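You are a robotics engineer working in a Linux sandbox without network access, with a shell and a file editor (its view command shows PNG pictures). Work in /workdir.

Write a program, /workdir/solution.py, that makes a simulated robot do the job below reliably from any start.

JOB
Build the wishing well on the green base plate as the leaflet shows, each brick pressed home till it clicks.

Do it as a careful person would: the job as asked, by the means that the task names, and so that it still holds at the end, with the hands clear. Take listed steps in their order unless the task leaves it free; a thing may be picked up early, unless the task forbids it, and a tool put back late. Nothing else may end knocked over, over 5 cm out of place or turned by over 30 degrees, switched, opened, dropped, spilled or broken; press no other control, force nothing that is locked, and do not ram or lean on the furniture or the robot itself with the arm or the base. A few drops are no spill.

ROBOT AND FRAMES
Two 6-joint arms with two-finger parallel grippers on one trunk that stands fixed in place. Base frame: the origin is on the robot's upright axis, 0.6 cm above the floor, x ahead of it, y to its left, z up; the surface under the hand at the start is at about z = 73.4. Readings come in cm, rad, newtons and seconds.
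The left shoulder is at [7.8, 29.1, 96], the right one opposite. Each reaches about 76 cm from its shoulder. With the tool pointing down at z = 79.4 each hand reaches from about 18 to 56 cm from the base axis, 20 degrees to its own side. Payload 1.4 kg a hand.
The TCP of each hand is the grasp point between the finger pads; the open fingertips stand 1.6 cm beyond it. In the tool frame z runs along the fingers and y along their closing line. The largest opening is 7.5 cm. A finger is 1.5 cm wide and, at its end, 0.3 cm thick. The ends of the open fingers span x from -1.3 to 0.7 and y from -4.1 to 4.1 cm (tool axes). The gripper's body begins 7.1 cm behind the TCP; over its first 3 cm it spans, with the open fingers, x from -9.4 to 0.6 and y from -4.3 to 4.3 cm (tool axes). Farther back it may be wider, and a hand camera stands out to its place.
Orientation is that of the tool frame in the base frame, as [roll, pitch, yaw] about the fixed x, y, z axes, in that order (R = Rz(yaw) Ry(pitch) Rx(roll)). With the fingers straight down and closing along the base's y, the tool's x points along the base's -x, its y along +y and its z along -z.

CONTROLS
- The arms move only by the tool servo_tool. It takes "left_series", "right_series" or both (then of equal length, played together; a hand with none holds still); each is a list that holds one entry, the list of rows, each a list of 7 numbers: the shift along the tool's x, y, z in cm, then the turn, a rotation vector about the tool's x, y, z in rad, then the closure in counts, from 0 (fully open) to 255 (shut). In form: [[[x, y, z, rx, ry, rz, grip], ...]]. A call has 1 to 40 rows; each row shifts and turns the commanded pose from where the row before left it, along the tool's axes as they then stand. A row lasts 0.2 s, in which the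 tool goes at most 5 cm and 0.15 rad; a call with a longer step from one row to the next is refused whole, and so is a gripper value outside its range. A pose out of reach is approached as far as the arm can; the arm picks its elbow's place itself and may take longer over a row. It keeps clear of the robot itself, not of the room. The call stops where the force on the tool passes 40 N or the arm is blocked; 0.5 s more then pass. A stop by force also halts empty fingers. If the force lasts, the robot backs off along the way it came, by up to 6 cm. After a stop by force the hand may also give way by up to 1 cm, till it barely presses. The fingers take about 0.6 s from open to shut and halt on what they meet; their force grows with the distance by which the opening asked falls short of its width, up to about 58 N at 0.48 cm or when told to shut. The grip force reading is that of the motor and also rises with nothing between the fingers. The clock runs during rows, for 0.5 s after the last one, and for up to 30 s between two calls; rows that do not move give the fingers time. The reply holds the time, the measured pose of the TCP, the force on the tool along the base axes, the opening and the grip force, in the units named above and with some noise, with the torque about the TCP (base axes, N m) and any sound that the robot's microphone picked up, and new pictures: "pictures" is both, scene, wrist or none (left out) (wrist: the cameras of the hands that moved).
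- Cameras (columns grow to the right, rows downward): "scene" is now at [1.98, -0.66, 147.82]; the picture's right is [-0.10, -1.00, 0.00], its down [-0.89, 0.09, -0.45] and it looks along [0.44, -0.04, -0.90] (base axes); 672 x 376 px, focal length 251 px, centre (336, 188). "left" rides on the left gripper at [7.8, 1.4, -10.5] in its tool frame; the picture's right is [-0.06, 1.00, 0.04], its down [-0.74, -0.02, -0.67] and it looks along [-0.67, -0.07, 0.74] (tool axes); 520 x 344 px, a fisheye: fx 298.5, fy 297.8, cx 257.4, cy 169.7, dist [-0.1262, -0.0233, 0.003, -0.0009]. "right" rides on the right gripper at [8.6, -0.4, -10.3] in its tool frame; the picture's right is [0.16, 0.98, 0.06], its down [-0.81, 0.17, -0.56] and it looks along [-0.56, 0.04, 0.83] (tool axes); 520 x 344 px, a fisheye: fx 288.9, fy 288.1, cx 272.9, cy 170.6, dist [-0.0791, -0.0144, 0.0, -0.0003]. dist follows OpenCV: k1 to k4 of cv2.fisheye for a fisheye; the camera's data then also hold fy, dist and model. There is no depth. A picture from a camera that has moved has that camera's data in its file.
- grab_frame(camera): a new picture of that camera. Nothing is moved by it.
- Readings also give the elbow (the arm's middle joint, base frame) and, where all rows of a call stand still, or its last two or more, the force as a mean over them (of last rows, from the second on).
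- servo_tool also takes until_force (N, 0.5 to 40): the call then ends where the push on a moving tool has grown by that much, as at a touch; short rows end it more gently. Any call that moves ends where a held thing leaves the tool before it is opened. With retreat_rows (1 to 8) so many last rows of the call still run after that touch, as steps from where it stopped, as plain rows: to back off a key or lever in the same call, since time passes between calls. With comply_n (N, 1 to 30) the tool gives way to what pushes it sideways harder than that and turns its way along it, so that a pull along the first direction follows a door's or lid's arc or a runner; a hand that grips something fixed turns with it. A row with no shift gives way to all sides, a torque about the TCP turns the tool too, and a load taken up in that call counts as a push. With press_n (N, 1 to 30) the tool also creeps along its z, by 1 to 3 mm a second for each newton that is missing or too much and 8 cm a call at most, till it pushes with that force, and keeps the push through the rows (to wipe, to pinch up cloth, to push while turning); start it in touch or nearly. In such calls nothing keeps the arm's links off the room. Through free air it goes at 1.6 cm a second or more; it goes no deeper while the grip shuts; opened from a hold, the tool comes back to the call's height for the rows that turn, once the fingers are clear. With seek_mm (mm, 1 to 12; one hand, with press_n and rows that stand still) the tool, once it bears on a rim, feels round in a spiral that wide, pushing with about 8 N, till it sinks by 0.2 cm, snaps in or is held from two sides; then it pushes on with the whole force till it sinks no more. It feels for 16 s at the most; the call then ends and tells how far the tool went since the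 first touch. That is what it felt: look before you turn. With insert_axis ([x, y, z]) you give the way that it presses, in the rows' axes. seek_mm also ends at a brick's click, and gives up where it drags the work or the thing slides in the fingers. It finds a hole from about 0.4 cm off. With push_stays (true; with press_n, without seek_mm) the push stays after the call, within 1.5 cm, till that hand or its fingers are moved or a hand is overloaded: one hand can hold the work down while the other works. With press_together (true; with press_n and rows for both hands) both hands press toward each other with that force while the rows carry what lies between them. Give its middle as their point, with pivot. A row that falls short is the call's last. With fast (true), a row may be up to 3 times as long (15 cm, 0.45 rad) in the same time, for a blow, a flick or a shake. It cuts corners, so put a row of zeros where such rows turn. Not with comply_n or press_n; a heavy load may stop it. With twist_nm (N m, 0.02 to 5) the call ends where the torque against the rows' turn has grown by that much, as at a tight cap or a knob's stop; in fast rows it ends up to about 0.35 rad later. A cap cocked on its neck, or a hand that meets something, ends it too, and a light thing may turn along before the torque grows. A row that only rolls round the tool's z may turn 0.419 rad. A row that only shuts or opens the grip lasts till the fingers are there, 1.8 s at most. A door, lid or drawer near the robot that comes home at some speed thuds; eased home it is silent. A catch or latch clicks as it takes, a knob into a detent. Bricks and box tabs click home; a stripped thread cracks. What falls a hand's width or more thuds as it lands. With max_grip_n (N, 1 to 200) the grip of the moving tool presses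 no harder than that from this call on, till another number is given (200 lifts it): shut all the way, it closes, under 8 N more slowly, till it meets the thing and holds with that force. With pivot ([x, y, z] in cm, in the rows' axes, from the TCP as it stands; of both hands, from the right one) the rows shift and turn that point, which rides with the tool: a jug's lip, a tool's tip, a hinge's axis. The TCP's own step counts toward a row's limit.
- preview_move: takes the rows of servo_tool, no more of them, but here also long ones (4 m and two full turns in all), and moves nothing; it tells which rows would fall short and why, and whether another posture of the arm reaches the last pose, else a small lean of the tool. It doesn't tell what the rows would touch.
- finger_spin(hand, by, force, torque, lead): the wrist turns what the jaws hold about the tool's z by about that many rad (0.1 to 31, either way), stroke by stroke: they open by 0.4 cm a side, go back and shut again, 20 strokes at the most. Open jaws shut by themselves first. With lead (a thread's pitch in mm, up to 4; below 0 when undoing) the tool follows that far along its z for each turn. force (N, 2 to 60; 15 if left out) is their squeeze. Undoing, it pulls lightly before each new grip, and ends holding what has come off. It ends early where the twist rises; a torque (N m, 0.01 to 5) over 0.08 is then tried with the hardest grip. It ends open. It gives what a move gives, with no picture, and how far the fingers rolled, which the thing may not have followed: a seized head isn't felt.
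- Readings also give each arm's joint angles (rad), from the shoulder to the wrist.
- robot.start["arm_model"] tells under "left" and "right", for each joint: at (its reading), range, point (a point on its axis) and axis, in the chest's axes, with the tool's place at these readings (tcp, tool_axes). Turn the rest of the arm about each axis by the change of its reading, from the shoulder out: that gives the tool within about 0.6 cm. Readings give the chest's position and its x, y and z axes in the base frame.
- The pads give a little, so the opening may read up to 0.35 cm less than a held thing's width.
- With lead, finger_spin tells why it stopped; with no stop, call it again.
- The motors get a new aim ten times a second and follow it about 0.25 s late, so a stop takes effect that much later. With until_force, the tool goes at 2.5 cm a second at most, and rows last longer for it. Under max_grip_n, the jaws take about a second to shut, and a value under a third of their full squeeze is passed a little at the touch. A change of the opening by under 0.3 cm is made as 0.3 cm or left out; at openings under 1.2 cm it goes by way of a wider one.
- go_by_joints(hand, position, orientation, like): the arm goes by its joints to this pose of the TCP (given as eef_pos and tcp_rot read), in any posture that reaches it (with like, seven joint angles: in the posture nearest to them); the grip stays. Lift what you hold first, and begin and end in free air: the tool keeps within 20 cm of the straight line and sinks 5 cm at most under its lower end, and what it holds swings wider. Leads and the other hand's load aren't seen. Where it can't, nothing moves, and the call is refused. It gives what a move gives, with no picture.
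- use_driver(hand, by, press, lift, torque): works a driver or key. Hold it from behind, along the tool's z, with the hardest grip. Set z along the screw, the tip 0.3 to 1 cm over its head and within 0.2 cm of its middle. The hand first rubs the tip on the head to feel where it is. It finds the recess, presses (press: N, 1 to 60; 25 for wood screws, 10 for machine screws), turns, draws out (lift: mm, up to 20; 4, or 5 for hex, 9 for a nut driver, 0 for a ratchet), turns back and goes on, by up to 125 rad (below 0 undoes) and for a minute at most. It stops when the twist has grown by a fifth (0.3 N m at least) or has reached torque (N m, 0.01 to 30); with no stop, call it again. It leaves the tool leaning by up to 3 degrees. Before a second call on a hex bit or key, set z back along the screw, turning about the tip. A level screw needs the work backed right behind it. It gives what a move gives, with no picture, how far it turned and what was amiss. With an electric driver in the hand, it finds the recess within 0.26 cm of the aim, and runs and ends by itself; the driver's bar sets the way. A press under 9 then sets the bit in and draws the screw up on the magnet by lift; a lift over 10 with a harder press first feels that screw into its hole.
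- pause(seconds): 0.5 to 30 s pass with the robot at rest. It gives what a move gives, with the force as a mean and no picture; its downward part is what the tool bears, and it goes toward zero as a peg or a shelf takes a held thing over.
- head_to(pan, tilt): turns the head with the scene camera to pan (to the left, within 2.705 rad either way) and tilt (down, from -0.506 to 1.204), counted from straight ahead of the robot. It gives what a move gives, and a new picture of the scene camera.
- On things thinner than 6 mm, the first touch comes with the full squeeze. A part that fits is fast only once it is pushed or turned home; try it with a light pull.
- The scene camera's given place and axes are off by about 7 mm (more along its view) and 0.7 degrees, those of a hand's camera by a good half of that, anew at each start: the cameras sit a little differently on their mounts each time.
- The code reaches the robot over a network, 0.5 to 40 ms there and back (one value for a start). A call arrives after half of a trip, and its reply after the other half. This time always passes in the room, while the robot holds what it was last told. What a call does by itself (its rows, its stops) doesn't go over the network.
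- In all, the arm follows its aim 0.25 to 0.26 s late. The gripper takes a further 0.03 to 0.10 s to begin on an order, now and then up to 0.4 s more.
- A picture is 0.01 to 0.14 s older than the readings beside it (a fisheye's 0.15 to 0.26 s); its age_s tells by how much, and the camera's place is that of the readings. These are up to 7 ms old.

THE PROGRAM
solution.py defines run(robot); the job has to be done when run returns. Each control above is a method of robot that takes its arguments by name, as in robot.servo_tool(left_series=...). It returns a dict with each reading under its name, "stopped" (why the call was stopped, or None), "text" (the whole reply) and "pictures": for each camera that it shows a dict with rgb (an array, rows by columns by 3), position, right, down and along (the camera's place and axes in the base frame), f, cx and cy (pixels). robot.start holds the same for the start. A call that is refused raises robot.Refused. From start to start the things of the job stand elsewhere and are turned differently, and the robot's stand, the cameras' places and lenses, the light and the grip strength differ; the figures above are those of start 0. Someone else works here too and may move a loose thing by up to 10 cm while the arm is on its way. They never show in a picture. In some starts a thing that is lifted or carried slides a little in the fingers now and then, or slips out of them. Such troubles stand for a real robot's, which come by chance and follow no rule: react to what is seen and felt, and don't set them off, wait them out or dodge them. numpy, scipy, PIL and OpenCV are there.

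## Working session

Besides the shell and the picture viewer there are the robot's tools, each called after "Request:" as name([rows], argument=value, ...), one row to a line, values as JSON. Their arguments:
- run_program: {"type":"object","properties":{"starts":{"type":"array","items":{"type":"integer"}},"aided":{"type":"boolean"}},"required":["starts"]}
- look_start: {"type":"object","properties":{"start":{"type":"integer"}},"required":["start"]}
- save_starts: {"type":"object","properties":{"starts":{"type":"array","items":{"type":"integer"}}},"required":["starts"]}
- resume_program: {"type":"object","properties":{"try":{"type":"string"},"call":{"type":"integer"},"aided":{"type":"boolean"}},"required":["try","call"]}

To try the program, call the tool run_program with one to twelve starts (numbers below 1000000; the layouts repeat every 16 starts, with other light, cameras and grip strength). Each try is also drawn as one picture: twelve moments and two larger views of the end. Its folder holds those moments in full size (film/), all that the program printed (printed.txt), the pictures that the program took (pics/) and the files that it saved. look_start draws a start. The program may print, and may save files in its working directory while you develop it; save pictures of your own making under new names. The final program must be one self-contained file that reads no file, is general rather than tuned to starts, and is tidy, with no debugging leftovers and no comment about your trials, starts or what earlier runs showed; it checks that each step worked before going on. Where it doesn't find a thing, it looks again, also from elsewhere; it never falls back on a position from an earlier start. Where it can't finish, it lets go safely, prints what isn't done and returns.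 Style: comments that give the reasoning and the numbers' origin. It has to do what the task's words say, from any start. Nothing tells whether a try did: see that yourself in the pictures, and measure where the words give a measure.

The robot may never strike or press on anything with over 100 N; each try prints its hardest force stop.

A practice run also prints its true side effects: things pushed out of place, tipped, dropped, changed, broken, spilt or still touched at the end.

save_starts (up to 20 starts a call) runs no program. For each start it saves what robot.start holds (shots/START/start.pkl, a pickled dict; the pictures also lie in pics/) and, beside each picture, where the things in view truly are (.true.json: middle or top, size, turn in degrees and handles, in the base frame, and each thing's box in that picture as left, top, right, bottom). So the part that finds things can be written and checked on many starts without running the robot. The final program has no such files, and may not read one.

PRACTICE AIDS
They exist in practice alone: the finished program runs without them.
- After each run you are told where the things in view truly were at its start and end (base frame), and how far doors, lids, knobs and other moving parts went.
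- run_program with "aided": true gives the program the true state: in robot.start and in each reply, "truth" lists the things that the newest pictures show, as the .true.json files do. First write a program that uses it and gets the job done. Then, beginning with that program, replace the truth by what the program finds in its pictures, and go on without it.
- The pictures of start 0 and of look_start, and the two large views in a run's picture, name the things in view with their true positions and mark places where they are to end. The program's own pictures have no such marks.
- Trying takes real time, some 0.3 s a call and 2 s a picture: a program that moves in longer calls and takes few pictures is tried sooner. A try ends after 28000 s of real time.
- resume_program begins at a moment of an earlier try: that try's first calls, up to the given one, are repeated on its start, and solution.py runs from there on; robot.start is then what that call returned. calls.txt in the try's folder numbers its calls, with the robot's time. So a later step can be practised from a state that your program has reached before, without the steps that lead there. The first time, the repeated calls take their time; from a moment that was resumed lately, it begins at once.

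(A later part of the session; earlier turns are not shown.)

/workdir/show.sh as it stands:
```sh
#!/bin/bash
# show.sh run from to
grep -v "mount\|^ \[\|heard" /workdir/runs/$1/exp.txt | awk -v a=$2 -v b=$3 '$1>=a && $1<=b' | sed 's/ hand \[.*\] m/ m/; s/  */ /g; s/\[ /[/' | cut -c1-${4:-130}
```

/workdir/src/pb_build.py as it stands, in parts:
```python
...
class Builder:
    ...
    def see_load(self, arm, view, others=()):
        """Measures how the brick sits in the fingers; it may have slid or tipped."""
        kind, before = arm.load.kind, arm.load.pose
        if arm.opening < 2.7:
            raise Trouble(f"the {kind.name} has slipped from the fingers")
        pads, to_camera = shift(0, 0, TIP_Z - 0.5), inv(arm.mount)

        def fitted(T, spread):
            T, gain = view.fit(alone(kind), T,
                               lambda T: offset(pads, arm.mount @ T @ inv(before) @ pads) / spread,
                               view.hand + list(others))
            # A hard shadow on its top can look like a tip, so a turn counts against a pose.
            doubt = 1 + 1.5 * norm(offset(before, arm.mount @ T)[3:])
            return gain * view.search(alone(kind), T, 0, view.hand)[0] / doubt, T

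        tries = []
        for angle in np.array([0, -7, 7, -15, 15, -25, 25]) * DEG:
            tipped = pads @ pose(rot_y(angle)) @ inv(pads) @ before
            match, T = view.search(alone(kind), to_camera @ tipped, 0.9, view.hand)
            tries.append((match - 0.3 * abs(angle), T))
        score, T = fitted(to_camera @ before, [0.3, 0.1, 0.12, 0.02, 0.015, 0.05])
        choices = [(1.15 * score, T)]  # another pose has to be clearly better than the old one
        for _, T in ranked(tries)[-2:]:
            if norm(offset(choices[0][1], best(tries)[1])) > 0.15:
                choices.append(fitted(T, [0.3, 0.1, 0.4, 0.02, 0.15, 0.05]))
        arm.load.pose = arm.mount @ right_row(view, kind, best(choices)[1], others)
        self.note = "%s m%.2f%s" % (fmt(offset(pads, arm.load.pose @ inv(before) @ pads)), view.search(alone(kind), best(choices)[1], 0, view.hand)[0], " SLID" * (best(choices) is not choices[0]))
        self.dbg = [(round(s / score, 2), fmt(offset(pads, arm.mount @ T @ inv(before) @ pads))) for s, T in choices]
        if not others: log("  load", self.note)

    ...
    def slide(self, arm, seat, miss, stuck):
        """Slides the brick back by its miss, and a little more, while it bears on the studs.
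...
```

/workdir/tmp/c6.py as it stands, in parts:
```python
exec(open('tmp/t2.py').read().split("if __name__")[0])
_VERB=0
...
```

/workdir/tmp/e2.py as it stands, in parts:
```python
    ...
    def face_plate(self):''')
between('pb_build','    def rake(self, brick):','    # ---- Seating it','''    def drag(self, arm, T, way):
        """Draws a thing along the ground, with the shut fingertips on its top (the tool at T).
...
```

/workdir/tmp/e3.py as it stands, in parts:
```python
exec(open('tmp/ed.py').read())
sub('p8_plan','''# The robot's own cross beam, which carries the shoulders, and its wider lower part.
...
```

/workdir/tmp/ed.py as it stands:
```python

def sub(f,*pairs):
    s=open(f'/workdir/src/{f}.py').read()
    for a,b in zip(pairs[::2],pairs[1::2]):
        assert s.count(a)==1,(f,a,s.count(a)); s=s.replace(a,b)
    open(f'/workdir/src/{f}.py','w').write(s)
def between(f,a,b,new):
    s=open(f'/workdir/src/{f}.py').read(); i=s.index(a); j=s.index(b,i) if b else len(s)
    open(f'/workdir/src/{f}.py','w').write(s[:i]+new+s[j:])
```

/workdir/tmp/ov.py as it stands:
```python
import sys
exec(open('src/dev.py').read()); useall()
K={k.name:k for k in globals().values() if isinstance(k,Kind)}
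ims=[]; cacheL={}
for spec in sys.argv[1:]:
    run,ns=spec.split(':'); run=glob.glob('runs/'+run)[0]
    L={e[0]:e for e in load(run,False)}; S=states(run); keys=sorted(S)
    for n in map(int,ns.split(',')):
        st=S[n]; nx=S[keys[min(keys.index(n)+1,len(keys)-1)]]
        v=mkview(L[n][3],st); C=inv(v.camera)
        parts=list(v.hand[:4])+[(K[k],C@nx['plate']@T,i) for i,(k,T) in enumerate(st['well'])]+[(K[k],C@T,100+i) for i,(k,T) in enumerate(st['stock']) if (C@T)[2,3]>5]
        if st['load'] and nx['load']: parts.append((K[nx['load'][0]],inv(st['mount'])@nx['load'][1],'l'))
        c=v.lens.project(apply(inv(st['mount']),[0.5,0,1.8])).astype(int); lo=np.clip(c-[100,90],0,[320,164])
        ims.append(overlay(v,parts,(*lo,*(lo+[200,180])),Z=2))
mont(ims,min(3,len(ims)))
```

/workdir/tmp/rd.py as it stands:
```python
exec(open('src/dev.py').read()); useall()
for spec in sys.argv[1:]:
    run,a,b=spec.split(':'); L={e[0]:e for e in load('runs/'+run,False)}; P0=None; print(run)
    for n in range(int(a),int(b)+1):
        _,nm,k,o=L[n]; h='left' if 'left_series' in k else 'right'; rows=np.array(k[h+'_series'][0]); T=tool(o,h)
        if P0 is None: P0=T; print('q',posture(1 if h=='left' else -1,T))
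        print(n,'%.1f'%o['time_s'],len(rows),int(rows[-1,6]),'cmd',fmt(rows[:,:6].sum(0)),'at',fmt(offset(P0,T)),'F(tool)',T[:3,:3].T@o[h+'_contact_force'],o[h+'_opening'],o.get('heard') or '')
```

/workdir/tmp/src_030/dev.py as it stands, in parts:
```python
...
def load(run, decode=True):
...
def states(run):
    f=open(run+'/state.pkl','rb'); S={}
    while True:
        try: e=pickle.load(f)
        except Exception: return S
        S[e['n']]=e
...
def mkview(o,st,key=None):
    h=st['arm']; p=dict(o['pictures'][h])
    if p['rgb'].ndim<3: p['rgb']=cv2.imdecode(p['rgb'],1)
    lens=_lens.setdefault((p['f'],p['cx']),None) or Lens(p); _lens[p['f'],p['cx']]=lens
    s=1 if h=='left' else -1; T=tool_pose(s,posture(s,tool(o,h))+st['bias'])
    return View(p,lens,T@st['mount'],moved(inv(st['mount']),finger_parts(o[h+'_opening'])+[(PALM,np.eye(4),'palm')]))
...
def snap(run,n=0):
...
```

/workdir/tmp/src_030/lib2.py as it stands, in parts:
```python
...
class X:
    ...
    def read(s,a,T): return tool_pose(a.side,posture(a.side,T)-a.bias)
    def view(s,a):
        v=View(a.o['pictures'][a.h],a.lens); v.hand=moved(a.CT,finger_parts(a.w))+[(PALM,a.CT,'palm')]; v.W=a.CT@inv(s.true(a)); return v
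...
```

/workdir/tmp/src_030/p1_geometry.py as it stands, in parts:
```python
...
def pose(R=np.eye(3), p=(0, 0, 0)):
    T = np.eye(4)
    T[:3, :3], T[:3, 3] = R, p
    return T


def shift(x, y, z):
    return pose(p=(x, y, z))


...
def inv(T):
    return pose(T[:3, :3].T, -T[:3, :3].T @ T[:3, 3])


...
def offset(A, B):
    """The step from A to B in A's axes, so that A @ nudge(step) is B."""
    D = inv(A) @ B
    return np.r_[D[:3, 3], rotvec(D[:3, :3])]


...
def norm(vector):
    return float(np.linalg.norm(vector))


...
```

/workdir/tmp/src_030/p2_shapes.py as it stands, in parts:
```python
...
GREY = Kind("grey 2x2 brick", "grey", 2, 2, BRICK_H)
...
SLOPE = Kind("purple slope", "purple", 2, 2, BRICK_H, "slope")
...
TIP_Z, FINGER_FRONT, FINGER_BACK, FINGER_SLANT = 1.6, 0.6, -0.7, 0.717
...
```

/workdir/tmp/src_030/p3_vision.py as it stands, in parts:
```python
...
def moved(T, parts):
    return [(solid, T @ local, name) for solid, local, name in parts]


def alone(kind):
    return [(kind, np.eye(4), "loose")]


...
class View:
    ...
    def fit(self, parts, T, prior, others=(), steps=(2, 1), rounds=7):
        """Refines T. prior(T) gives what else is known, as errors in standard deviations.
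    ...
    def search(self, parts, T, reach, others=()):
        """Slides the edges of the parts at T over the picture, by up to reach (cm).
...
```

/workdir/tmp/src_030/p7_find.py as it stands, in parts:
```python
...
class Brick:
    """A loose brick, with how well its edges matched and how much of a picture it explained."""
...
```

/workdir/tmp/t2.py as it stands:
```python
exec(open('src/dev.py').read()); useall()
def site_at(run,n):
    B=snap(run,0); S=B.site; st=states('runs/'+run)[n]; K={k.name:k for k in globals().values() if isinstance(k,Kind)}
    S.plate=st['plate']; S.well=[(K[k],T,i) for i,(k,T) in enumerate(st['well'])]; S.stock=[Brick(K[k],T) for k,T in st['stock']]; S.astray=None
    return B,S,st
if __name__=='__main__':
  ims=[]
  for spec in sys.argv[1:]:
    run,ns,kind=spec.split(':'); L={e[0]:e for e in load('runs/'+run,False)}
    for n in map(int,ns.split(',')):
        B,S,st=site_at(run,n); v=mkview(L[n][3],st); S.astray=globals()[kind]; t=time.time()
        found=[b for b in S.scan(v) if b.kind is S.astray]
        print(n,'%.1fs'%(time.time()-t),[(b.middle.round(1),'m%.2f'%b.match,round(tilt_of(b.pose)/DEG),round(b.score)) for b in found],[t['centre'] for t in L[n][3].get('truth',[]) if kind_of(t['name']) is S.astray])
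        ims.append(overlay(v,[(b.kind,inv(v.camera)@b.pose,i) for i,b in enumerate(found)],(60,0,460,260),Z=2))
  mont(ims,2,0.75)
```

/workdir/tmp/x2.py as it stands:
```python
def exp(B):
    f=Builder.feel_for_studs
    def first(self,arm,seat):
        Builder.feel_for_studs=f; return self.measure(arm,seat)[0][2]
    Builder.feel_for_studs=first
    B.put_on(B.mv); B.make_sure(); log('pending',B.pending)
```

```bash
cd /workdir; export OMP_NUM_THREADS=1 OPENBLAS_NUM_THREADS=1; cat > tmp/sl2.py <<'E'
exec(open('tmp/t2.py').read().split("if __name__")[0])
def log(*a): pass
K={k.name:k for k in globals().values() if isinstance(k,Kind)}
def frames(run,ns=None,kinds=None):
    L={e[0]:e for e in load('runs/'+run,False)}; ST=states('runs/'+run); keys=sorted(ST); B=snap(run,0)
    if ns is None: ns=[int(l.split()[0]) for l in open('runs/'+run+'/exp.txt') if ' miss [' in l]
    for n in ns:
        st=ST[n]; nx=ST[keys[keys.index(n)+1]]
        if kinds and K[st['load'][0]] not in kinds: continue
        arm=B.site.arms[st['arm']=='right']; arm.mount=st['mount']; arm.load=Brick(K[st['load'][0]],st['load'][1]); arm.opening=3
        v=mkview(L[n][3],st); others=moved(inv(v.camera)@nx['plate'],[(K[k],T,i) for i,(k,T) in enumerate(st['well'])])
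        yield n,B,arm,v,others
if __name__=='__main__':
  for spec in sys.argv[1:]:
    run,ns=spec.split(':')
    for n,B,arm,v,others in frames(run,list(map(int,ns.split(',')))):
        t=time.time(); B.see_load(arm,v,others); print(run,n,B.note,B.dbg,'%.1fs'%(time.time()-t))
E
python tmp/sl2.py 030_start164:384,389,446,453,457,466,470 028_start75:445 028_start76:455 030_start153:770 027_start36:743,855; python tmp/ov.py 030_start153:766,770,772 028_start75:445; sh show.sh 030_start153 755 790
```

```text
030_start164 384 [ 0.1 -0.1 -0.0| 0.1 -0.6  0.2] m0.41 [(1.15, '[ 0.1 -0.1 -0.0| 0.1 -0.6  0.2]')] 0.4s
030_start164 389 [ 0.3  0.2 -0.5|-0.5  0.2 -0.2] m0.43 [(1.15, '[ 0.3  0.2 -0.5|-0.5  0.2 -0.2]')] 0.1s
030_start164 446 [ 0.0  0.1 -0.2|-0.5 -0.1 -0.1] m0.29 [(1.15, '[ 0.0  0.1 -0.2|-0.5 -0.1 -0.1]')] 0.1s
030_start164 453 [-0.2  0.0  0.2|-0.1  0.1 -0.3] m0.24 [(1.15, '[-0.2  0.0  0.2|-0.1  0.1 -0.3]'), (0.14, '[ 6.0  0.5  4.5|-0.4  3.9 -0.2]'), (0.12, '[ 6.6  0.6  3.7|-0.4  4.2 -0.2]')] 0.4s
030_start164 457 [11.6  0.0 -3.4| 0.2 -1.0  1.0] m0.37 SLID [(1.15, '[-0.2  0.1  0.2|-0.6  0.4 -0.3]'), (1.59, '[11.6  0.0 -3.4| 0.2 -1.0  1.0]'), (0.61, '[ 6.1  0.9  4.6|-0.5 -0.7  0.9]')] 0.4s
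030_start164 466 [ 0.1  0.1 -0.1|-0.4  0.3 -0.3] m0.25 [(1.15, '[ 0.1  0.1 -0.1|-0.4  0.3 -0.3]'), (0.43, '[ 2.1 -0.0  3.6|-0.4 17.4  0.4]'), (0.69, '[ 8.9 -0.0  0.4| 2.0  2.9  3.2]')] 0.3s
030_start164 470 [12.3 -0.0 -4.2| 0.8 -1.0  2.0] m0.31 SLID [(1.15, '[ 0.0  0.0  0.1|-0.1 -0.0 -0.2]'), (1.3, '[12.3 -0.0 -4.2| 0.8 -1.0  2.0]'), (1.12, '[12.0  0.1 -3.8| 0.9 -1.2  2.2]')] 0.4s
028_start75 445 [-0.8 -0.3  5.0|-1.7 -4.5  0.8] m0.36 SLID [(1.15, '[-1.1 -1.0  2.8|-0.7  0.2 -1.9]'), (1.67, '[-0.8 -0.3  5.0|-1.7 -4.5  0.8]'), (0.69, '[-6.7  0.0  7.8| 0.9 10.9 -1.5]')] 0.7s
028_start76 455 [ 0.5  0.1 -0.5|-0.5 -0.1  0.5] m0.23 [(1.15, '[ 0.5  0.1 -0.5|-0.5 -0.1  0.5]'), (0.91, '[ 1.0 -0.3 -3.6|-1.3 13.7 -2.0]'), (0.99, '[ 1.0 -0.2 -3.6|-0.9 14.2 -1.6]')] 0.7s
030_start153 770 [ 5.7 -0.1  2.2| 0.3 -23.2 -0.4] m0.58 SLID [(1.15, '[ 3.1  0.1 -2.9| 0.3 -0.5 -2.2]'), (4.39, '[ 5.7 -0.1  2.2| 0.3 -23.2 -0.4]'), (4.24, '[ 5.8 -0.1  2.2| 0.2 -23.3 -0.5]')] 0.8s
027_start36 743 [-4.6 -0.2 -2.4| 0.2  0.1  0.3] m0.73 SLID [(1.15, '[-2.2 -0.1  1.4| 0.4 -1.8 -0.1]'), (9.29, '[-4.6 -0.2 -2.4| 0.2  0.1  0.3]'), (9.25, '[-4.6 -0.2 -2.4| 0.2  0.1  0.4]')] 0.6s
027_start36 855 [-3.3 -0.1 -4.1|-0.1 -1.1  0.2] m0.59 SLID [(1.15, '[ 0.8 -0.0 -2.7|-0.5 -1.7  0.1]'), (2.39, '[-3.2 -0.1 -4.3|-0.3 -1.0  0.1]'), (2.41, '[-3.3 -0.1 -4.1|-0.1 -1.1  0.2]')] 0.4s
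757 press 36 [] [-3.9 -8.6 -11.2]
761 check [2.2 -0.1 4.2|-0.8 -0.9 -1.2] rawz 2.8 m0.57 []
761 REGRASP
770 miss [-0.7 0.3 5.5|-0.1 -23.4 -0.3] m0.58 SLID
770 rests [0.7 0.3 4.2]
772 miss [0.3 -0.4 13.1|-0.5 -0.1 -0.2] m0.64
776 miss [0.6 -0.0 2.5|-0.1 1.0 -0.2] m0.61
776 rests [0.2 -0. 3.3]
779 slide 0 1.2 [-2.1 0.3 0.1]
781 miss [0.6 0.0 2.3| 0.1 0.8 -0.1] m0.60
781 rests [0.3 -0. 3. ]
783 press 16 ['click'] [-1.4 3. -5.2]
788 check [-0.2 0.0 0.0|-0.1 1.1 0.3] rawz -1.6 m0.50 ['click']
788 STEP 9 purple slope t=1307 cost 5.1 [39.06 20.74 75.4 ]Traceback (most recent call last):
  File "/workdir/tmp/ov.py", line 9, in <module>
    st=S[n]; nx=S[keys[min(keys.index(n)+1,len(keys)-1)]]
       ~^^^
KeyError: 766
```

```bash
cd /workdir; export OMP_NUM_THREADS=1 OPENBLAS_NUM_THREADS=1; python - <<'E'
exec(open('tmp/ed.py').read())
sub('pb_build','''        pads, to_camera = shift(0, 0, TIP_Z - 0.5), inv(arm.mount)

        def fitted(T, spread):
            T, gain = view.fit(alone(kind), T,
                               lambda T: offset(pads, arm.mount @ T @ inv(before) @ pads) / spread,
                               view.hand + list(others))
            # A hard shadow on its top can look like a tip, so a turn counts against a pose.
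            doubt = 1 + 1.5 * norm(offset(before, arm.mount @ T)[3:])
            return gain * view.search(alone(kind), T, 0, view.hand)[0] / doubt, T
''','''        pads, to_camera, hiding = shift(0, 0, TIP_Z - 0.5), inv(arm.mount), view.hand + list(others)

        def slip(T):
            return offset(pads, arm.mount @ T @ inv(before) @ pads)

        def fitted(T, spread):
            T, gain = view.fit(alone(kind), T, lambda T: slip(T) / spread, hiding)
            # A hard shadow can look like a tip, and a neighbour's studs like a slide.
            doubt = 1 + 1.5 * norm(slip(T)[3:]) + 0.7 * norm(slip(T)[:3])
            return gain * view.search(alone(kind), T, 0, hiding)[0] / doubt, T
''')
E
python tmp/sl2.py 030_start164:384,389,446,453,457,459,466,470 028_start75:445 028_start76:455,459,463 030_start153:770 027_start36:743,855 027_start37:647 029_start148:52
```

```text
030_start164 384 [ 0.1 -0.1 -0.0| 0.1 -0.6  0.2] m0.41 [(1.15, '[ 0.1 -0.1 -0.0| 0.1 -0.6  0.2]')] 0.6s
030_start164 389 [ 0.3  0.2 -0.5|-0.5  0.2 -0.2] m0.43 [(1.15, '[ 0.3  0.2 -0.5|-0.5  0.2 -0.2]')] 0.2s
030_start164 446 [ 0.0  0.1 -0.2|-0.5 -0.1 -0.1] m0.29 [(1.15, '[ 0.0  0.1 -0.2|-0.5 -0.1 -0.1]')] 0.2s
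030_start164 453 [-0.2  0.0  0.2|-0.1  0.1 -0.3] m0.24 [(1.15, '[-0.2  0.0  0.2|-0.1  0.1 -0.3]'), (0.22, '[ 6.0  0.5  4.5|-0.4  3.9 -0.2]'), (0.2, '[ 6.6  0.6  3.7|-0.4  4.2 -0.2]')] 0.6s
030_start164 457 [-0.2  0.1  0.2|-0.6  0.4 -0.3] m0.21 [(1.15, '[-0.2  0.1  0.2|-0.6  0.4 -0.3]'), (0.71, '[11.6  0.0 -3.4| 0.2 -1.0  1.0]'), (0.39, '[ 6.1  0.9  4.6|-0.5 -0.7  0.9]')] 0.5s
030_start164 459 [-11.4  0.1  3.5|-0.1  1.1 -0.9] m0.50 SLID [(1.15, '[-2.2 -1.0  2.7| 1.5  0.6  3.7]'), (0.55, '[ 3.6 -1.5  0.4| 2.2 -16.6  6.3]'), (3.2, '[-11.4  0.1  3.5|-0.1  1.1 -0.9]')] 0.5s
030_start164 466 [ 0.1  0.1 -0.1|-0.4  0.3 -0.3] m0.25 [(1.15, '[ 0.1  0.1 -0.1|-0.4  0.3 -0.3]'), (0.52, '[ 2.1 -0.0  3.6|-0.4 17.4  0.4]'), (0.23, '[ 8.9 -0.0  0.4| 2.0  2.9  3.2]')] 0.3s
030_start164 470 [ 0.0  0.0  0.1|-0.1 -0.0 -0.2] m0.27 [(1.15, '[ 0.0  0.0  0.1|-0.1 -0.0 -0.2]'), (0.58, '[12.3 -0.0 -4.2| 0.8 -1.0  2.0]'), (0.52, '[12.0  0.1 -3.8| 0.9 -1.2  2.2]')] 0.5s
028_start75 445 [-0.8 -0.3  5.0|-1.7 -4.5  0.8] m0.36 SLID [(1.15, '[-1.1 -1.0  2.8|-0.7  0.2 -1.9]'), (2.29, '[-0.8 -0.3  5.0|-1.7 -4.5  0.8]'), (0.12, '[-6.7  0.0  7.8| 0.9 10.9 -1.5]')] 0.9s
028_start76 455 [ 1.0 -0.2 -3.6|-0.9 14.2 -1.6] m0.31 SLID [(1.15, '[ 0.5  0.1 -0.5|-0.5 -0.1  0.5]'), (1.25, '[ 1.0 -0.3 -3.6|-1.3 13.7 -2.0]'), (1.54, '[ 1.0 -0.2 -3.6|-0.9 14.2 -1.6]')] 0.8s
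028_start76 459 [ 0.7 -0.4 -2.6|-1.6 13.4 -2.6] m0.34 SLID [(1.15, '[-0.3  0.0  0.3|-0.8  0.2  0.4]'), (1.25, '[ 0.8 -0.5 -2.7|-1.7 13.3 -2.8]'), (1.39, '[ 0.7 -0.4 -2.6|-1.6 13.4 -2.6]')] 0.5s
028_start76 463 [ 1.3 -0.6 -3.4|-1.8 13.7 -2.9] m0.34 SLID [(1.15, '[ 0.2  0.0 -0.2|-0.1  0.5  1.0]'), (1.13, '[ 1.2 -0.6 -3.4|-1.8 13.6 -2.9]'), (1.17, '[ 1.3 -0.6 -3.4|-1.8 13.7 -2.9]')] 0.5s
030_start153 770 [ 5.7 -0.1  2.2| 0.3 -23.2 -0.4] m0.58 SLID [(1.15, '[ 3.1  0.1 -2.9| 0.3 -0.5 -2.2]'), (53.1, '[ 5.7 -0.1  2.2| 0.3 -23.2 -0.4]'), (50.12, '[ 5.8 -0.1  2.2| 0.2 -23.3 -0.5]')] 0.9s
027_start36 743 [-4.6 -0.2 -2.4| 0.2  0.1  0.3] m0.73 SLID [(1.15, '[-2.2 -0.1  1.4| 0.4 -1.8 -0.1]'), (8.02, '[-4.6 -0.2 -2.4| 0.2  0.1  0.3]'), (7.99, '[-4.6 -0.2 -2.4| 0.2  0.1  0.4]')] 0.4s
027_start36 855 [-3.3 -0.1 -4.1|-0.1 -1.1  0.2] m0.59 SLID [(1.15, '[ 0.8 -0.0 -2.7|-0.5 -1.7  0.1]'), (2.08, '[-3.2 -0.1 -4.3|-0.3 -1.0  0.1]'), (2.11, '[-3.3 -0.1 -4.1|-0.1 -1.1  0.2]')] 0.3s
027_start37 647 [-2.2  0.1 -5.4|-0.9  0.7 -0.7] m0.53 SLID [(1.15, '[-1.1 -0.2 -2.7|-0.7 -1.5  0.4]'), (2.87, '[-2.2  0.1 -5.4|-0.9  0.7 -0.7]'), (2.85, '[-2.2  0.1 -5.4|-0.9  0.7 -0.7]')] 0.6s
029_start148 52 [-2.9 -0.1  0.1| 0.2 -0.7  0.5] m0.76 SLID [(1.15, '[ 0.7 -0.4 -2.2| 0.4 -5.3  0.4]'), (1.35, '[-2.9 -0.1  0.1| 0.2 -0.7  0.5]'), (1.34, '[-3.0 -0.1  0.2| 0.3 -0.7  0.5]')] 0.6s
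```

```bash
cd /workdir; export OMP_NUM_THREADS=1 OPENBLAS_NUM_THREADS=1; python - <<'E'
exec(open('tmp/ed.py').read())
sub('pb_build','''        pads, to_camera, hiding = shift(0, 0, TIP_Z - 0.5), inv(arm.mount), view.hand + list(others)
''','''        pads, to_camera = shift(0, 0, TIP_Z - 0.5), inv(arm.mount)
''','slip(T) / spread, hiding)','slip(T) / spread, view.hand + list(others))','T, 0, hiding)[0] / doubt','T, 0, view.hand)[0] / doubt')
E
python tmp/sl2.py 030_start164:457,459,466,470 028_start75:445 028_start76:455,459,463 030_start153:770 027_start36:743,855 027_start37:647 029_start148:52 | cut -c1-250
cat > tmp/sl3.py <<'E'
exec(open('tmp/sl2.py').read().split("if __name__=='__main__':\n  for spec")[0])
for run in sys.argv[1:]:
    run=run.split('/')[-1]; c=0
    for n,B,arm,v,others in frames(run,None,[GREY,SLOPE]):
        B.see_load(arm,v,others); c+=1
        if max([s for s,_ in B.dbg[1:]],default=0)>0.75: print(run,n,arm.load.kind.name,B.note,B.dbg,flush=True)
    print(run,c,'frames',flush=True)
E
ls -d runs/030_* > tmp/l.txt; (timeout 500 python tmp/sl3.py $(head -6 tmp/l.txt) > tmp/o1.txt 2>&1 &  timeout 500 python tmp/sl3.py $(tail -6 tmp/l.txt) > tmp/o2.txt 2>&1; wait); cat tmp/o1.txt tmp/o2.txt | cut -c1-260
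```

```text
030_start164 457 [-0.2  0.1  0.2|-0.6  0.4 -0.3] m0.21 [(1.15, '[-0.2  0.1  0.2|-0.6  0.4 -0.3]'), (0.89, '[11.6  0.0 -3.4| 0.2 -1.0  1.0]'), (0.41, '[ 6.1  0.9  4.6|-0.5 -0.7  0.9]')] 0.8s
030_start164 459 [-11.4  0.1  3.5|-0.1  1.1 -0.9] m0.50 SLID [(1.15, '[-2.2 -1.0  2.7| 1.5  0.6  3.7]'), (0.89, '[ 3.6 -1.5  0.4| 2.2 -16.6  6.3]'), (2.22, '[-11.4  0.1  3.5|-0.1  1.1 -0.9]')] 0.6s
030_start164 466 [ 0.1  0.1 -0.1|-0.4  0.3 -0.3] m0.25 [(1.15, '[ 0.1  0.1 -0.1|-0.4  0.3 -0.3]'), (0.36, '[ 2.1 -0.0  3.6|-0.4 17.4  0.4]'), (0.45, '[ 8.9 -0.0  0.4| 2.0  2.9  3.2]')] 0.4s
030_start164 470 [ 0.0  0.0  0.1|-0.1 -0.0 -0.2] m0.27 [(1.15, '[ 0.0  0.0  0.1|-0.1 -0.0 -0.2]'), (0.71, '[12.3 -0.0 -4.2| 0.8 -1.0  2.0]'), (0.62, '[12.0  0.1 -3.8| 0.9 -1.2  2.2]')] 0.6s
028_start75 445 [-0.8 -0.3  5.0|-1.7 -4.5  0.8] m0.36 SLID [(1.15, '[-1.1 -1.0  2.8|-0.7  0.2 -1.9]'), (1.54, '[-0.8 -0.3  5.0|-1.7 -4.5  0.8]'), (0.54, '[-6.7  0.0  7.8| 0.9 10.9 -1.5]')] 0.8s
028_start76 455 [ 0.5  0.1 -0.5|-0.5 -0.1  0.5] m0.23 [(1.15, '[ 0.5  0.1 -0.5|-0.5 -0.1  0.5]'), (0.8, '[ 1.0 -0.3 -3.6|-1.3 13.7 -2.0]'), (0.87, '[ 1.0 -0.2 -3.6|-0.9 14.2 -1.6]')] 0.7s
028_start76 459 [-0.3  0.0  0.3|-0.8  0.2  0.4] m0.23 [(1.15, '[-0.3  0.0  0.3|-0.8  0.2  0.4]'), (0.85, '[ 0.8 -0.5 -2.7|-1.7 13.3 -2.8]'), (0.9, '[ 0.7 -0.4 -2.6|-1.6 13.4 -2.6]')] 0.4s
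028_start76 463 [ 0.2  0.0 -0.2|-0.1  0.5  1.0] m0.26 [(1.15, '[ 0.2  0.0 -0.2|-0.1  0.5  1.0]'), (0.76, '[ 1.2 -0.6 -3.4|-1.8 13.6 -2.9]'), (0.77, '[ 1.3 -0.6 -3.4|-1.8 13.7 -2.9]')] 0.4s
030_start153 770 [ 5.7 -0.1  2.2| 0.3 -23.2 -0.4] m0.58 SLID [(1.15, '[ 3.1  0.1 -2.9| 0.3 -0.5 -2.2]'), (4.43, '[ 5.7 -0.1  2.2| 0.3 -23.2 -0.4]'), (4.27, '[ 5.8 -0.1  2.2| 0.2 -23.3 -0.5]')] 0.9s
027_start36 743 [-4.6 -0.2 -2.4| 0.2  0.1  0.3] m0.73 SLID [(1.15, '[-2.2 -0.1  1.4| 0.4 -1.8 -0.1]'), (8.02, '[-4.6 -0.2 -2.4| 0.2  0.1  0.3]'), (7.99, '[-4.6 -0.2 -2.4| 0.2  0.1  0.4]')] 0.6s
027_start36 855 [-3.3 -0.1 -4.1|-0.1 -1.1  0.2] m0.59 SLID [(1.15, '[ 0.8 -0.0 -2.7|-0.5 -1.7  0.1]'), (2.08, '[-3.2 -0.1 -4.3|-0.3 -1.0  0.1]'), (2.11, '[-3.3 -0.1 -4.1|-0.1 -1.1  0.2]')] 0.4s
027_start37 647 [-2.2  0.1 -5.4|-0.9  0.7 -0.7] m0.53 SLID [(1.15, '[-1.1 -0.2 -2.7|-0.7 -1.5  0.4]'), (2.87, '[-2.2  0.1 -5.4|-0.9  0.7 -0.7]'), (2.85, '[-2.2  0.1 -5.4|-0.9  0.7 -0.7]')] 0.6s
029_start148 52 [-2.9 -0.1  0.1| 0.2 -0.7  0.5] m0.76 SLID [(1.15, '[ 0.7 -0.4 -2.2| 0.4 -5.3  0.4]'), (1.35, '[-2.9 -0.1  0.1| 0.2 -0.7  0.5]'), (1.34, '[-3.0 -0.1  0.2| 0.3 -0.7  0.5]')] 0.5s
030_start145 917 purple slope [ 0.1 -0.1 -0.2| 0.5 -0.0  0.4] m0.40 [(1.15, '[ 0.1 -0.1 -0.2| 0.5 -0.0  0.4]'), (0.98, '[ 0.2 -0.1 -0.3| 0.3 -0.1  0.3]'), (1.0, '[ 0.2 -0.1 -0.3| 0.2 -0.1  0.3]')]
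030_start145 27 frames
030_start147 9 frames
030_start149 320 grey 2x2 brick [ 1.0 -0.1 -1.4|-0.0  1.1 -0.3] m0.62 [(1.15, '[ 1.0 -0.1 -1.4|-0.0  1.1 -0.3]'), (1.0, '[ 1.0 -0.1 -1.4| 0.0  1.1 -0.2]'), (1.01, '[ 1.0 -0.1 -1.4|-0.1  1.1 -0.3]')]
030_start149 760 purple slope [ 0.0 -0.0 -0.0| 0.1  0.1  0.1] m0.49 [(1.15, '[ 0.0 -0.0 -0.0| 0.1  0.1  0.1]'), (1.01, '[-0.0 -0.1 -0.0| 0.1  0.1  0.2]'), (1.0, '[-0.0 -0.0 -0.0| 0.1  0.2  0.1]')]
030_start149 805 purple slope [ 0.3 -0.1 -0.5|-0.4  0.3 -0.2] m0.52 [(1.15, '[ 0.3 -0.1 -0.5|-0.4  0.3 -0.2]'), (1.01, '[ 0.3 -0.1 -0.7|-0.6  0.2 -0.4]'), (1.01, '[ 0.3 -0.1 -0.7|-0.5  0.1 -0.3]')]
030_start149 821 purple slope [-0.3  0.2  0.4|-0.6  0.3 -0.6] m0.29 [(1.15, '[-0.3  0.2  0.4|-0.6  0.3 -0.6]'), (1.06, '[ 0.3  0.2 -0.2|-0.6  0.7 -0.6]'), (1.13, '[ 0.2  0.2 -0.1|-0.5  0.6 -0.5]')]
030_start149 827 purple slope [ 0.8  0.0 -1.0|-0.6  0.0 -0.8] m0.35 [(1.15, '[ 0.8  0.0 -1.0|-0.6  0.0 -0.8]'), (0.98, '[ 1.0  0.0 -1.3|-0.3 -0.1 -0.6]'), (0.97, '[ 1.1 -0.0 -1.4|-0.3 -0.1 -0.5]')]
030_start149 833 purple slope [-0.5  0.1  0.6|-0.3 -0.2  0.1] m0.26 [(1.15, '[-0.5  0.1  0.6|-0.3 -0.2  0.1]'), (0.96, '[-0.7  0.1  0.8|-0.2 -0.2  0.1]'), (0.95, '[-0.6  0.1  0.7|-0.1 -0.2  0.2]')]
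030_start149 971 purple slope [ 0.6 -0.1 -0.7| 0.5  0.4  0.1] m0.56 [(1.15, '[ 0.6 -0.1 -0.7| 0.5  0.4  0.1]'), (0.99, '[ 0.6 -0.1 -0.7| 0.6  0.6  0.1]'), (0.99, '[ 0.6 -0.1 -0.7| 0.6  0.5  0.1]')]
030_start149 28 frames
030_start150 885 purple slope [ 0.2 -0.1 -0.1| 0.2 -0.5  0.6] m0.23 [(1.15, '[ 0.2 -0.1 -0.1| 0.2 -0.5  0.6]'), (1.0, '[ 0.1 -0.0 -0.0| 0.2 -0.5  0.6]'), (0.98, '[ 0.2 -0.0 -0.1|-0.1 -0.5  0.3]')]
030_start150 890 purple slope [ 0.1 -0.1 -0.1|-0.0 -0.0 -0.1] m0.27 [(1.15, '[ 0.1 -0.1 -0.1|-0.0 -0.0 -0.1]'), (1.01, '[ 0.1 -0.1 -0.1|-0.1 -0.0 -0.2]'), (1.03, '[ 0.0 -0.0 -0.1|-0.1 -0.0 -0.2]')]
030_start150 26 frames
030_start152 265 grey 2x2 brick [ 0.2 -0.0 -0.2|-0.2  0.2  0.2] m0.29 [(1.15, '[ 0.2 -0.0 -0.2|-0.2  0.2  0.2]'), (1.01, '[ 0.3  0.0 -0.3|-0.2  0.1  0.2]'), (1.01, '[ 0.2 -0.0 -0.2|-0.2  0.1  0.2]')]
030_start152 622 purple slope [ 0.5 -0.0 -0.5|-0.5  0.7 -0.2] m0.63 [(1.15, '[ 0.5 -0.0 -0.5|-0.5  0.7 -0.2]'), (1.0, '[ 0.6 -0.0 -0.5|-0.5  1.1 -0.2]'), (0.98, '[ 0.7 -0.1 -0.6|-0.4  1.1 -0.2]')]
030_start152 719 purple slope [ 0.3  0.1 -0.4|-0.0  0.1  0.0] m0.43 [(1.15, '[ 0.3  0.1 -0.4|-0.0  0.1  0.0]'), (0.96, '[ 0.6  0.2 -0.8|-0.3  0.1 -0.1]'), (0.95, '[ 0.6  0.2 -0.8|-0.3  0.1 -0.1]')]
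030_start152 27 frames
030_start153 635 purple slope [ 0.3 -0.0 -0.3|-0.3  0.2 -0.0] m0.40 [(1.15, '[ 0.3 -0.0 -0.3|-0.3  0.2 -0.0]'), (0.97, '[ 0.3  0.1 -0.3|-0.5  1.0 -0.3]'), (0.95, '[ 0.3  0.1 -0.4|-0.6  0.4 -0.4]')]
030_start153 676 purple slope [ 0.3  0.1 -0.5|-0.4  0.2 -0.0] m0.52 [(1.15, '[ 0.3  0.1 -0.5|-0.4  0.2 -0.0]'), (1.0, '[ 0.5  0.1 -0.6|-0.2  0.7  0.1]'), (1.0, '[ 0.4  0.1 -0.6|-0.3  0.5  0.0]')]
030_start153 770 purple slope [ 5.7 -0.1  2.2| 0.3 -23.2 -0.4] m0.58 SLID [(1.15, '[ 3.1  0.1 -2.9| 0.3 -0.5 -2.2]'), (4.43, '[ 5.7 -0.1  2.2| 0.3 -23.2 -0.4]'), (4.27, '[ 5.8 -0.1  2.2| 0.2 -23.3 -0.5]')]
030_start153 772 purple slope [ 0.8 -0.1 -1.2| 0.1  0.3 -0.1] m0.64 [(1.15, '[ 0.8 -0.1 -1.2| 0.1  0.3 -0.1]'), (0.99, '[ 0.9 -0.1 -1.4| 0.1  0.4 -0.1]'), (0.98, '[ 0.9 -0.1 -1.3| 0.1  0.3 -0.0]')]
030_start153 30 frames
030_start155 734 purple slope [ 0.5 -0.0 -0.6| 0.2  0.5  0.2] m0.31 [(1.15, '[ 0.5 -0.0 -0.6| 0.2  0.5  0.2]'), (0.96, '[ 0.6 -0.1 -0.6| 0.4  0.9  0.3]'), (0.97, '[ 0.6 -0.0 -0.6| 0.1  0.7  0.1]')]
030_start155 742 purple slope [ 0.7 -0.0 -1.0| 0.1 -0.2  0.7] m0.20 [(1.15, '[ 0.7 -0.0 -1.0| 0.1 -0.2  0.7]'), (1.09, '[ 1.1 -0.0 -1.4| 0.0 -0.4  0.5]'), (1.06, '[ 1.1  0.0 -1.4|-0.1 -0.3  0.4]')]
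030_start155 25 frames
030_start157 298 grey 2x2 brick [ 0.6 -0.1 -0.7|-0.3  1.0 -0.2] m0.54 [(1.15, '[ 0.6 -0.1 -0.7|-0.3  1.0 -0.2]'), (0.99, '[ 0.6 -0.1 -0.7|-0.5  1.1 -0.3]'), (0.99, '[ 0.6 -0.1 -0.7|-0.3  1.2 -0.2]')]
030_start157 774 purple slope [-0.1  0.1  0.4|-0.3  0.6 -0.6] m0.52 [(1.15, '[-0.1  0.1  0.4|-0.3  0.6 -0.6]'), (0.98, '[-0.0  0.1  0.4|-0.4  1.2 -0.7]'), (0.97, '[-0.0  0.2  0.4|-0.4  1.2 -0.7]')]
030_start157 786 purple slope [ 0.1 -0.0 -0.1|-0.2  0.1 -0.1] m0.55 [(1.15, '[ 0.1 -0.0 -0.1|-0.2  0.1 -0.1]'), (1.0, '[ 0.2 -0.0 -0.2|-0.1  0.2 -0.1]'), (0.99, '[ 0.2 -0.0 -0.2|-0.1  0.2 -0.1]')]
030_start157 27 frames
030_start158 957 purple slope [ 0.0 -0.0  0.0|-0.4  1.6 -0.1] m0.55 [(1.15, '[ 0.0 -0.0  0.0|-0.4  1.6 -0.1]'), (0.99, '[ 0.2 -0.1 -0.2| 0.1  1.9  0.2]'), (1.0, '[ 0.2 -0.1 -0.1|-0.1  1.8  0.2]')]
030_start158 959 purple slope [ 0.3  0.0 -0.5|-0.4  0.7 -0.6] m0.54 [(1.15, '[ 0.3  0.0 -0.5|-0.4  0.7 -0.6]'), (1.03, '[ 0.3 -0.0 -0.5|-0.2  0.9 -0.6]'), (0.99, '[ 0.4 -0.0 -0.5|-0.3  0.8 -0.5]')]
030_start158 961 purple slope [-0.1 -0.0  0.1|-0.3  0.1 -0.1] m0.52 [(1.15, '[-0.1 -0.0  0.1|-0.3  0.1 -0.1]'), (0.98, '[-0.1 -0.0  0.1|-0.2  0.2 -0.0]'), (1.0, '[-0.0 -0.0  0.1|-0.1  0.2  0.0]')]
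030_start158 965 purple slope [ 0.0 -0.0 -0.0| 0.1 -0.2  0.2] m0.55 [(1.15, '[ 0.0 -0.0 -0.0| 0.1 -0.2  0.2]'), (1.0, '[ 0.1 -0.0 -0.1| 0.2 -0.1  0.2]'), (0.99, '[ 0.1 -0.1 -0.1| 0.3 -0.2  0.3]')]
030_start158 31 frames
030_start163 681 purple slope [-0.0 -0.0  0.1| 0.2 -0.1  0.3] m0.32 [(1.15, '[-0.0 -0.0  0.1| 0.2 -0.1  0.3]'), (0.94, '[-0.2  0.0  0.2| 0.1 -0.3  0.1]'), (1.0, '[-0.0 -0.0  0.0| 0.2 -0.1  0.2]')]
030_start163 869 purple slope [ 0.2  0.1 -0.3|-0.3 -0.7 -0.8] m0.48 [(1.15, '[ 0.2  0.1 -0.3|-0.3 -0.7 -0.8]'), (1.02, '[ 0.1 -0.0 -0.2| 0.3 -0.8 -0.2]'), (1.02, '[ 0.2  0.1 -0.3|-0.3 -0.8 -0.8]')]
030_start163 27 frames
030_start164 457 grey 2x2 brick [-0.2  0.1  0.2|-0.6  0.4 -0.3] m0.21 [(1.15, '[-0.2  0.1  0.2|-0.6  0.4 -0.3]'), (0.89, '[11.6  0.0 -3.4| 0.2 -1.0  1.0]'), (0.41, '[ 6.1  0.9  4.6|-0.5 -0.7  0.9]')]
030_start164 459 grey 2x2 brick [-11.4  0.1  3.5|-0.1  1.1 -0.9] m0.50 SLID [(1.15, '[-2.2 -1.0  2.7| 1.5  0.6  3.7]'), (0.89, '[ 3.6 -1.5  0.4| 2.2 -16.6  6.3]'), (2.22, '[-11.4  0.1  3.5|-0.1  1.1 -0.9]')]
030_start164 475 grey 2x2 brick [ 0.0 -0.1  0.1| 0.2 -0.1 -0.7] m0.20 [(1.15, '[ 0.0 -0.1  0.1| 0.2 -0.1 -0.7]'), (0.65, '[ 3.9  0.1 -0.6|-0.5 -7.7 -0.9]'), (0.76, '[ 1.4 -0.9  3.6| 0.5  2.6  2.8]')]
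030_start164 477 grey 2x2 brick [ 0.0  0.1  0.1|-0.7  0.8 -0.9] m0.11 [(1.15, '[ 0.0  0.1  0.1|-0.7  0.8 -0.9]'), (1.09, '[ 1.9 -3.7  2.3|-1.1 -3.3 -9.9]'), (0.75, '[ 1.1 -4.3  1.5|-1.6 -6.5 -5.0]')]
030_start164 480 grey 2x2 brick [-1.3 -0.8  0.4|-0.4 -0.4  5.7] m0.06 [(1.15, '[-1.3 -0.8  0.4|-0.4 -0.4  5.7]'), (1.09, '[-1.0 -0.8  2.6|-0.2 -9.9  0.2]'), (0.11, '[ 4.1 -0.3  3.9|-1.0 -1.8  5.6]')]
030_start164 856 purple slope [ 0.8 -0.0 -0.8|-0.1 -0.1  0.0] m0.46 [(1.15, '[ 0.8 -0.0 -0.8|-0.1 -0.1  0.0]'), (0.99, '[ 0.9  0.0 -1.0|-0.3 -0.0 -0.2]'), (0.99, '[ 0.9  0.0 -0.9|-0.3 -0.1 -0.1]')]
030_start164 40 frames
030_start180 889 purple slope [ 0.1 -0.1  0.1| 0.3  0.4  0.2] m0.65 [(1.15, '[ 0.1 -0.1  0.1| 0.3  0.4  0.2]'), (0.99, '[ 0.1 -0.1  0.0| 0.2  0.6  0.2]'), (1.0, '[ 0.1 -0.1  0.1| 0.3  0.5  0.2]')]
030_start180 24 frames
```

```bash
cd /workdir; export OMP_NUM_THREADS=1 OPENBLAS_NUM_THREADS=1; sh show.sh 030_start164 596 630 170; echo ...; sh show.sh 030_start164 1118 1165 170; python tmp/rd.py 030_start164:605:611 030_start164:1127:1133 030_start164:1137:1143
```

```text
597 set down [-0.5 -0.6 -2.0|-0.0 -0.1 -0.0]
600 STEP 5 white round brick t=1090 cost 0.3 [38.91 1.63 74.24]
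604 hover [('white round brick', 0.69, 1, array([-0.1, 0.5, 0.3])), ('purple slope', 0.58, 1, array([5.7, 4.8, 0.9]))]
604 grasp right 15 0 cost 0.3 seat
606 refine [-0.1 -0.0 0.6| 0.7 0.1 -0.1] 0.66
610 down 1.24 F 4.6 True
610 TROUBLE the fingers came down on something
611 STEP 5 white round brick t=1118 cost 0.5 [38.81 2.07 74.63]
613 hover [('purple slope', 0.65, 0, array([5.9, 4.3, 0.5])), ('white round brick', 0.66, 0, array([0.1, -0. , 0. ]))]
613 grasp right 15 0 cost 0.4 seat
615 refine [-0.6 0.2 -0.1|-0.1 0.1 -0.2] 0.64
619 down 0.85 F -0.6 False
620 refine [0.0 -0.9 0.8| 0.3 -0.3 -0.1] 0.54
625 shut [0.2 0.0 -1.1| 0.0 0.0 0.0] 3.02
627 load [-1.1 0.0 0.8|-0.1 -0.5 0.1] m0.46
629 miss [0.2 1.9 38.0| 0.3 2.2 1.0] m0.50
...
1119 press 13 ['click'] [-2.5 0.8 -3.7]
1123 check [0.1 0.1 0.0| 0.4 -0.3 0.1] rawz -0.9 m0.69 ['click']
1123 STEP 10 yellow round brick t=1790 cost 0.2 [38.21 12.4 74.62]
1125 hover [('yellow round brick', 0.72, 1, array([-0. , -0.3, 0.2]))]
1125 grasp right 15 0 cost 0.1 seat
1127 refine [0.1 -1.2 0.1| 0.6 -0.1 -0.2] 0.65
1132 down 1.04 F 4.1 True
1132 TROUBLE the fingers came down on something
1133 STEP 10 yellow round brick t=1804 cost 0.5 [38.23 12. 74.81]
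1135 hover [('yellow round brick', 0.74, 1, array([-0.1, 0.1, -0.1]))]
1135 grasp right 20 0 cost 0.7 seat
1137 refine [0.4 -1.2 1.3|-0.1 0.2 0.4] 0.68
1142 down 1.26 F 4.5 True
1142 TROUBLE the fingers came down on something
1143 STEP 10 yellow round brick t=1819 cost 0.8 [38.22 11.97 74.84]
1145 hover [('yellow round brick', 0.73, 1, array([-0. , 0.1, -0.1]))]
1145 grasp right 20 0 cost 0.8 seat
1147 refine [-0.9 0.0 0.8| 0.0 -0.1 0.5] 0.66
1151 down 0.49 F 0.5 False
1152 refine [1.0 -0.5 -0.1| 0.0 -0.2 -1.1] 0.55
1155 shut [-1.2 0.0 -1.2|-0.0 -0.1 -0.0] 3.05
1157 load [-0.5 -0.1 -0.1|-0.2 0.6 -0.4] m0.51
1159 miss [-3.4 1.3 19.0| 0.2 -1.0 1.8] m0.51
1161 miss [-2.6 -0.8 7.9| 0.3 0.8 -0.4] m0.55
030_start164
q [0.78 0.8  1.22 0.85 0.15 0.45]
605 1113.2 3 97 cmd [ 4.1  2.3 25.0|-0.5 -0.9 -0.8] at [ 0.0  0.0  0.0| 0.0  0.0  0.0] F(tool) [ 0.63  0.07 -0.52] 4.66 
606 1113.9 1 97 cmd [ 0.0  0.0  0.0| 0.0  0.0  0.0] at [-0.4  0.0  0.0| 0.1 -0.1 -0.0] F(tool) [-0.82 -0.18 -0.26] 4.66 
607 1115.0 2 97 cmd [ 5.0 -0.0  8.5|-0.6 -0.5  0.1] at [ 5.1  2.4  9.1|-0.4 -0.5 -0.1] F(tool) [0.   0.44 0.22] 4.66 
608 1115.8 1 97 cmd [ 2.5  0.0  5.8|-0.1  0.0  0.0] at [ 8.7  2.6 15.3|-0.4 -0.5 -0.0] F(tool) [-1.65 -0.28  0.34] 4.66 
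609 1116.5 1 97 cmd [ 2.2 -0.2  6.6| 0.0 -0.0 -0.0] at [11.1  2.9 22.5|-0.5 -0.3 -0.1] F(tool) [-0.39  0.03  0.13] 4.66 
610 1117.2 1 97 cmd [ 2.2 -0.2  6.3|-0.0  0.0  0.0] at [11.2  2.9 23.4|-0.5 -0.5 -0.1] F(tool) [-1.19  0.62 -4.44] 4.65 
611 1118.3 3 97 cmd [-15.8  1.4 -40.5| 0.5 -0.4 -0.1] at [ 1.6  3.5 -6.2|-0.6 -0.2 -0.2] F(tool) [0.52 0.01 0.88] 4.66 
030_start164
q [ 0.93  1.08  0.67  1.07 -0.03 -0.24]
1127 1798.6 1 90 cmd [ 0.0  0.0  0.0| 0.0  0.0  0.0] at [ 0.0  0.0  0.0| 0.0  0.0  0.0] F(tool) [ 0.39  0.12 -0.65] 4.84 
1128 1799.4 1 90 cmd [ 1.4 -2.2  4.3|-0.6 -0.5  0.8] at [ 9.5 -3.8 12.3|-0.2  0.8  0.5] F(tool) [-6.46  2.44  3.75] 4.84 
1129 1800.3 2 90 cmd [ 6.9  0.7 13.1| 0.4  0.6 -0.3] at [ 8.9 -0.6 17.9|-0.3  0.1  0.8] F(tool) [-0.55  0.37 -0.85] 4.84 
1130 1801.1 1 90 cmd [ 0.9 -2.8  4.9|-0.1  0.0 -0.0] at [13.2 -3.4 24.5|-0.3  0.8  0.6] F(tool) [ 3.34 -0.03 -1.68] 4.84 
1131 1802.0 1 90 cmd [ 2.4  2.0  5.8| 0.1 -0.0 -0.1] at [13.9 -2.3 26.8|-0.1  0.7  0.5] F(tool) [ 5.85 -1.16 -4.43] 4.84 
1132 1802.7 1 90 cmd [ 0.4 -2.2  2.9|-0.2  0.1  0.1] at [13.2 -3.1 27.0|-0.3  0.5  0.7] F(tool) [-2.24  1.04 -3.53] 4.84 
1133 1803.8 3 90 cmd [-15.6  4.5 -42.0|-0.1 -0.5  0.2] at [ 3.8 -1.5 -1.8|-0.2  0.8  0.6] F(tool) [ 0.48 -0.24  2.04] 4.84 
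030_start164
q [0.9  1.02 0.81 0.99 0.24 0.54]
1137 1813.9 1 97 cmd [ 0.0  0.0  0.0| 0.0  0.0  0.0] at [ 0.0  0.0  0.0| 0.0  0.0  0.0] F(tool) [0.01 0.9  0.35] 4.65 
1138 1814.7 1 97 cmd [ 3.5 -4.2  6.2| 0.1  0.2 -0.2] at [ 1.1 -4.3  4.1| 0.6 -0.2 -0.2] F(tool) [ 2.6   1.68 -1.16] 4.65 
1139 1815.4 1 97 cmd [ 2.2  5.0  6.1|-0.7  0.2  0.2] at [ 1.2 -2.5  9.7| 0.3 -0.4 -0.2] F(tool) [ 2.13  2.13 -0.3 ] 4.65 
1140 1816.2 1 97 cmd [ 3.9 -3.7  4.0| 0.4  0.2 -0.0] at [ 5.3 -4.6 14.2| 0.5 -0.2 -0.0] F(tool) [ 4.04  3.65 -2.04] 4.65 
1141 1816.9 1 97 cmd [ 0.3  3.3  6.1|-0.4 -0.2 -0.0] at [ 5.7 -1.5 19.7| 0.3 -0.1  0.1] F(tool) [-0.48  0.45  0.32] 4.65 
1142 1817.7 1 97 cmd [ 3.5 -3.1  4.0| 0.2  0.0 -0.0] at [ 6.7 -3.6 20.9| 0.4 -0.2  0.2] F(tool) [-2.9  -0.38 -3.67] 4.63 
1143 1818.8 3 97 cmd [-20.1  1.3 -39.5| 0.4 -0.5  0.1] at [-7.9 -4.0 -8.5| 0.3 -0.4  0.3] F(tool) [-4.1  -3.62  2.94] 4.65 
```

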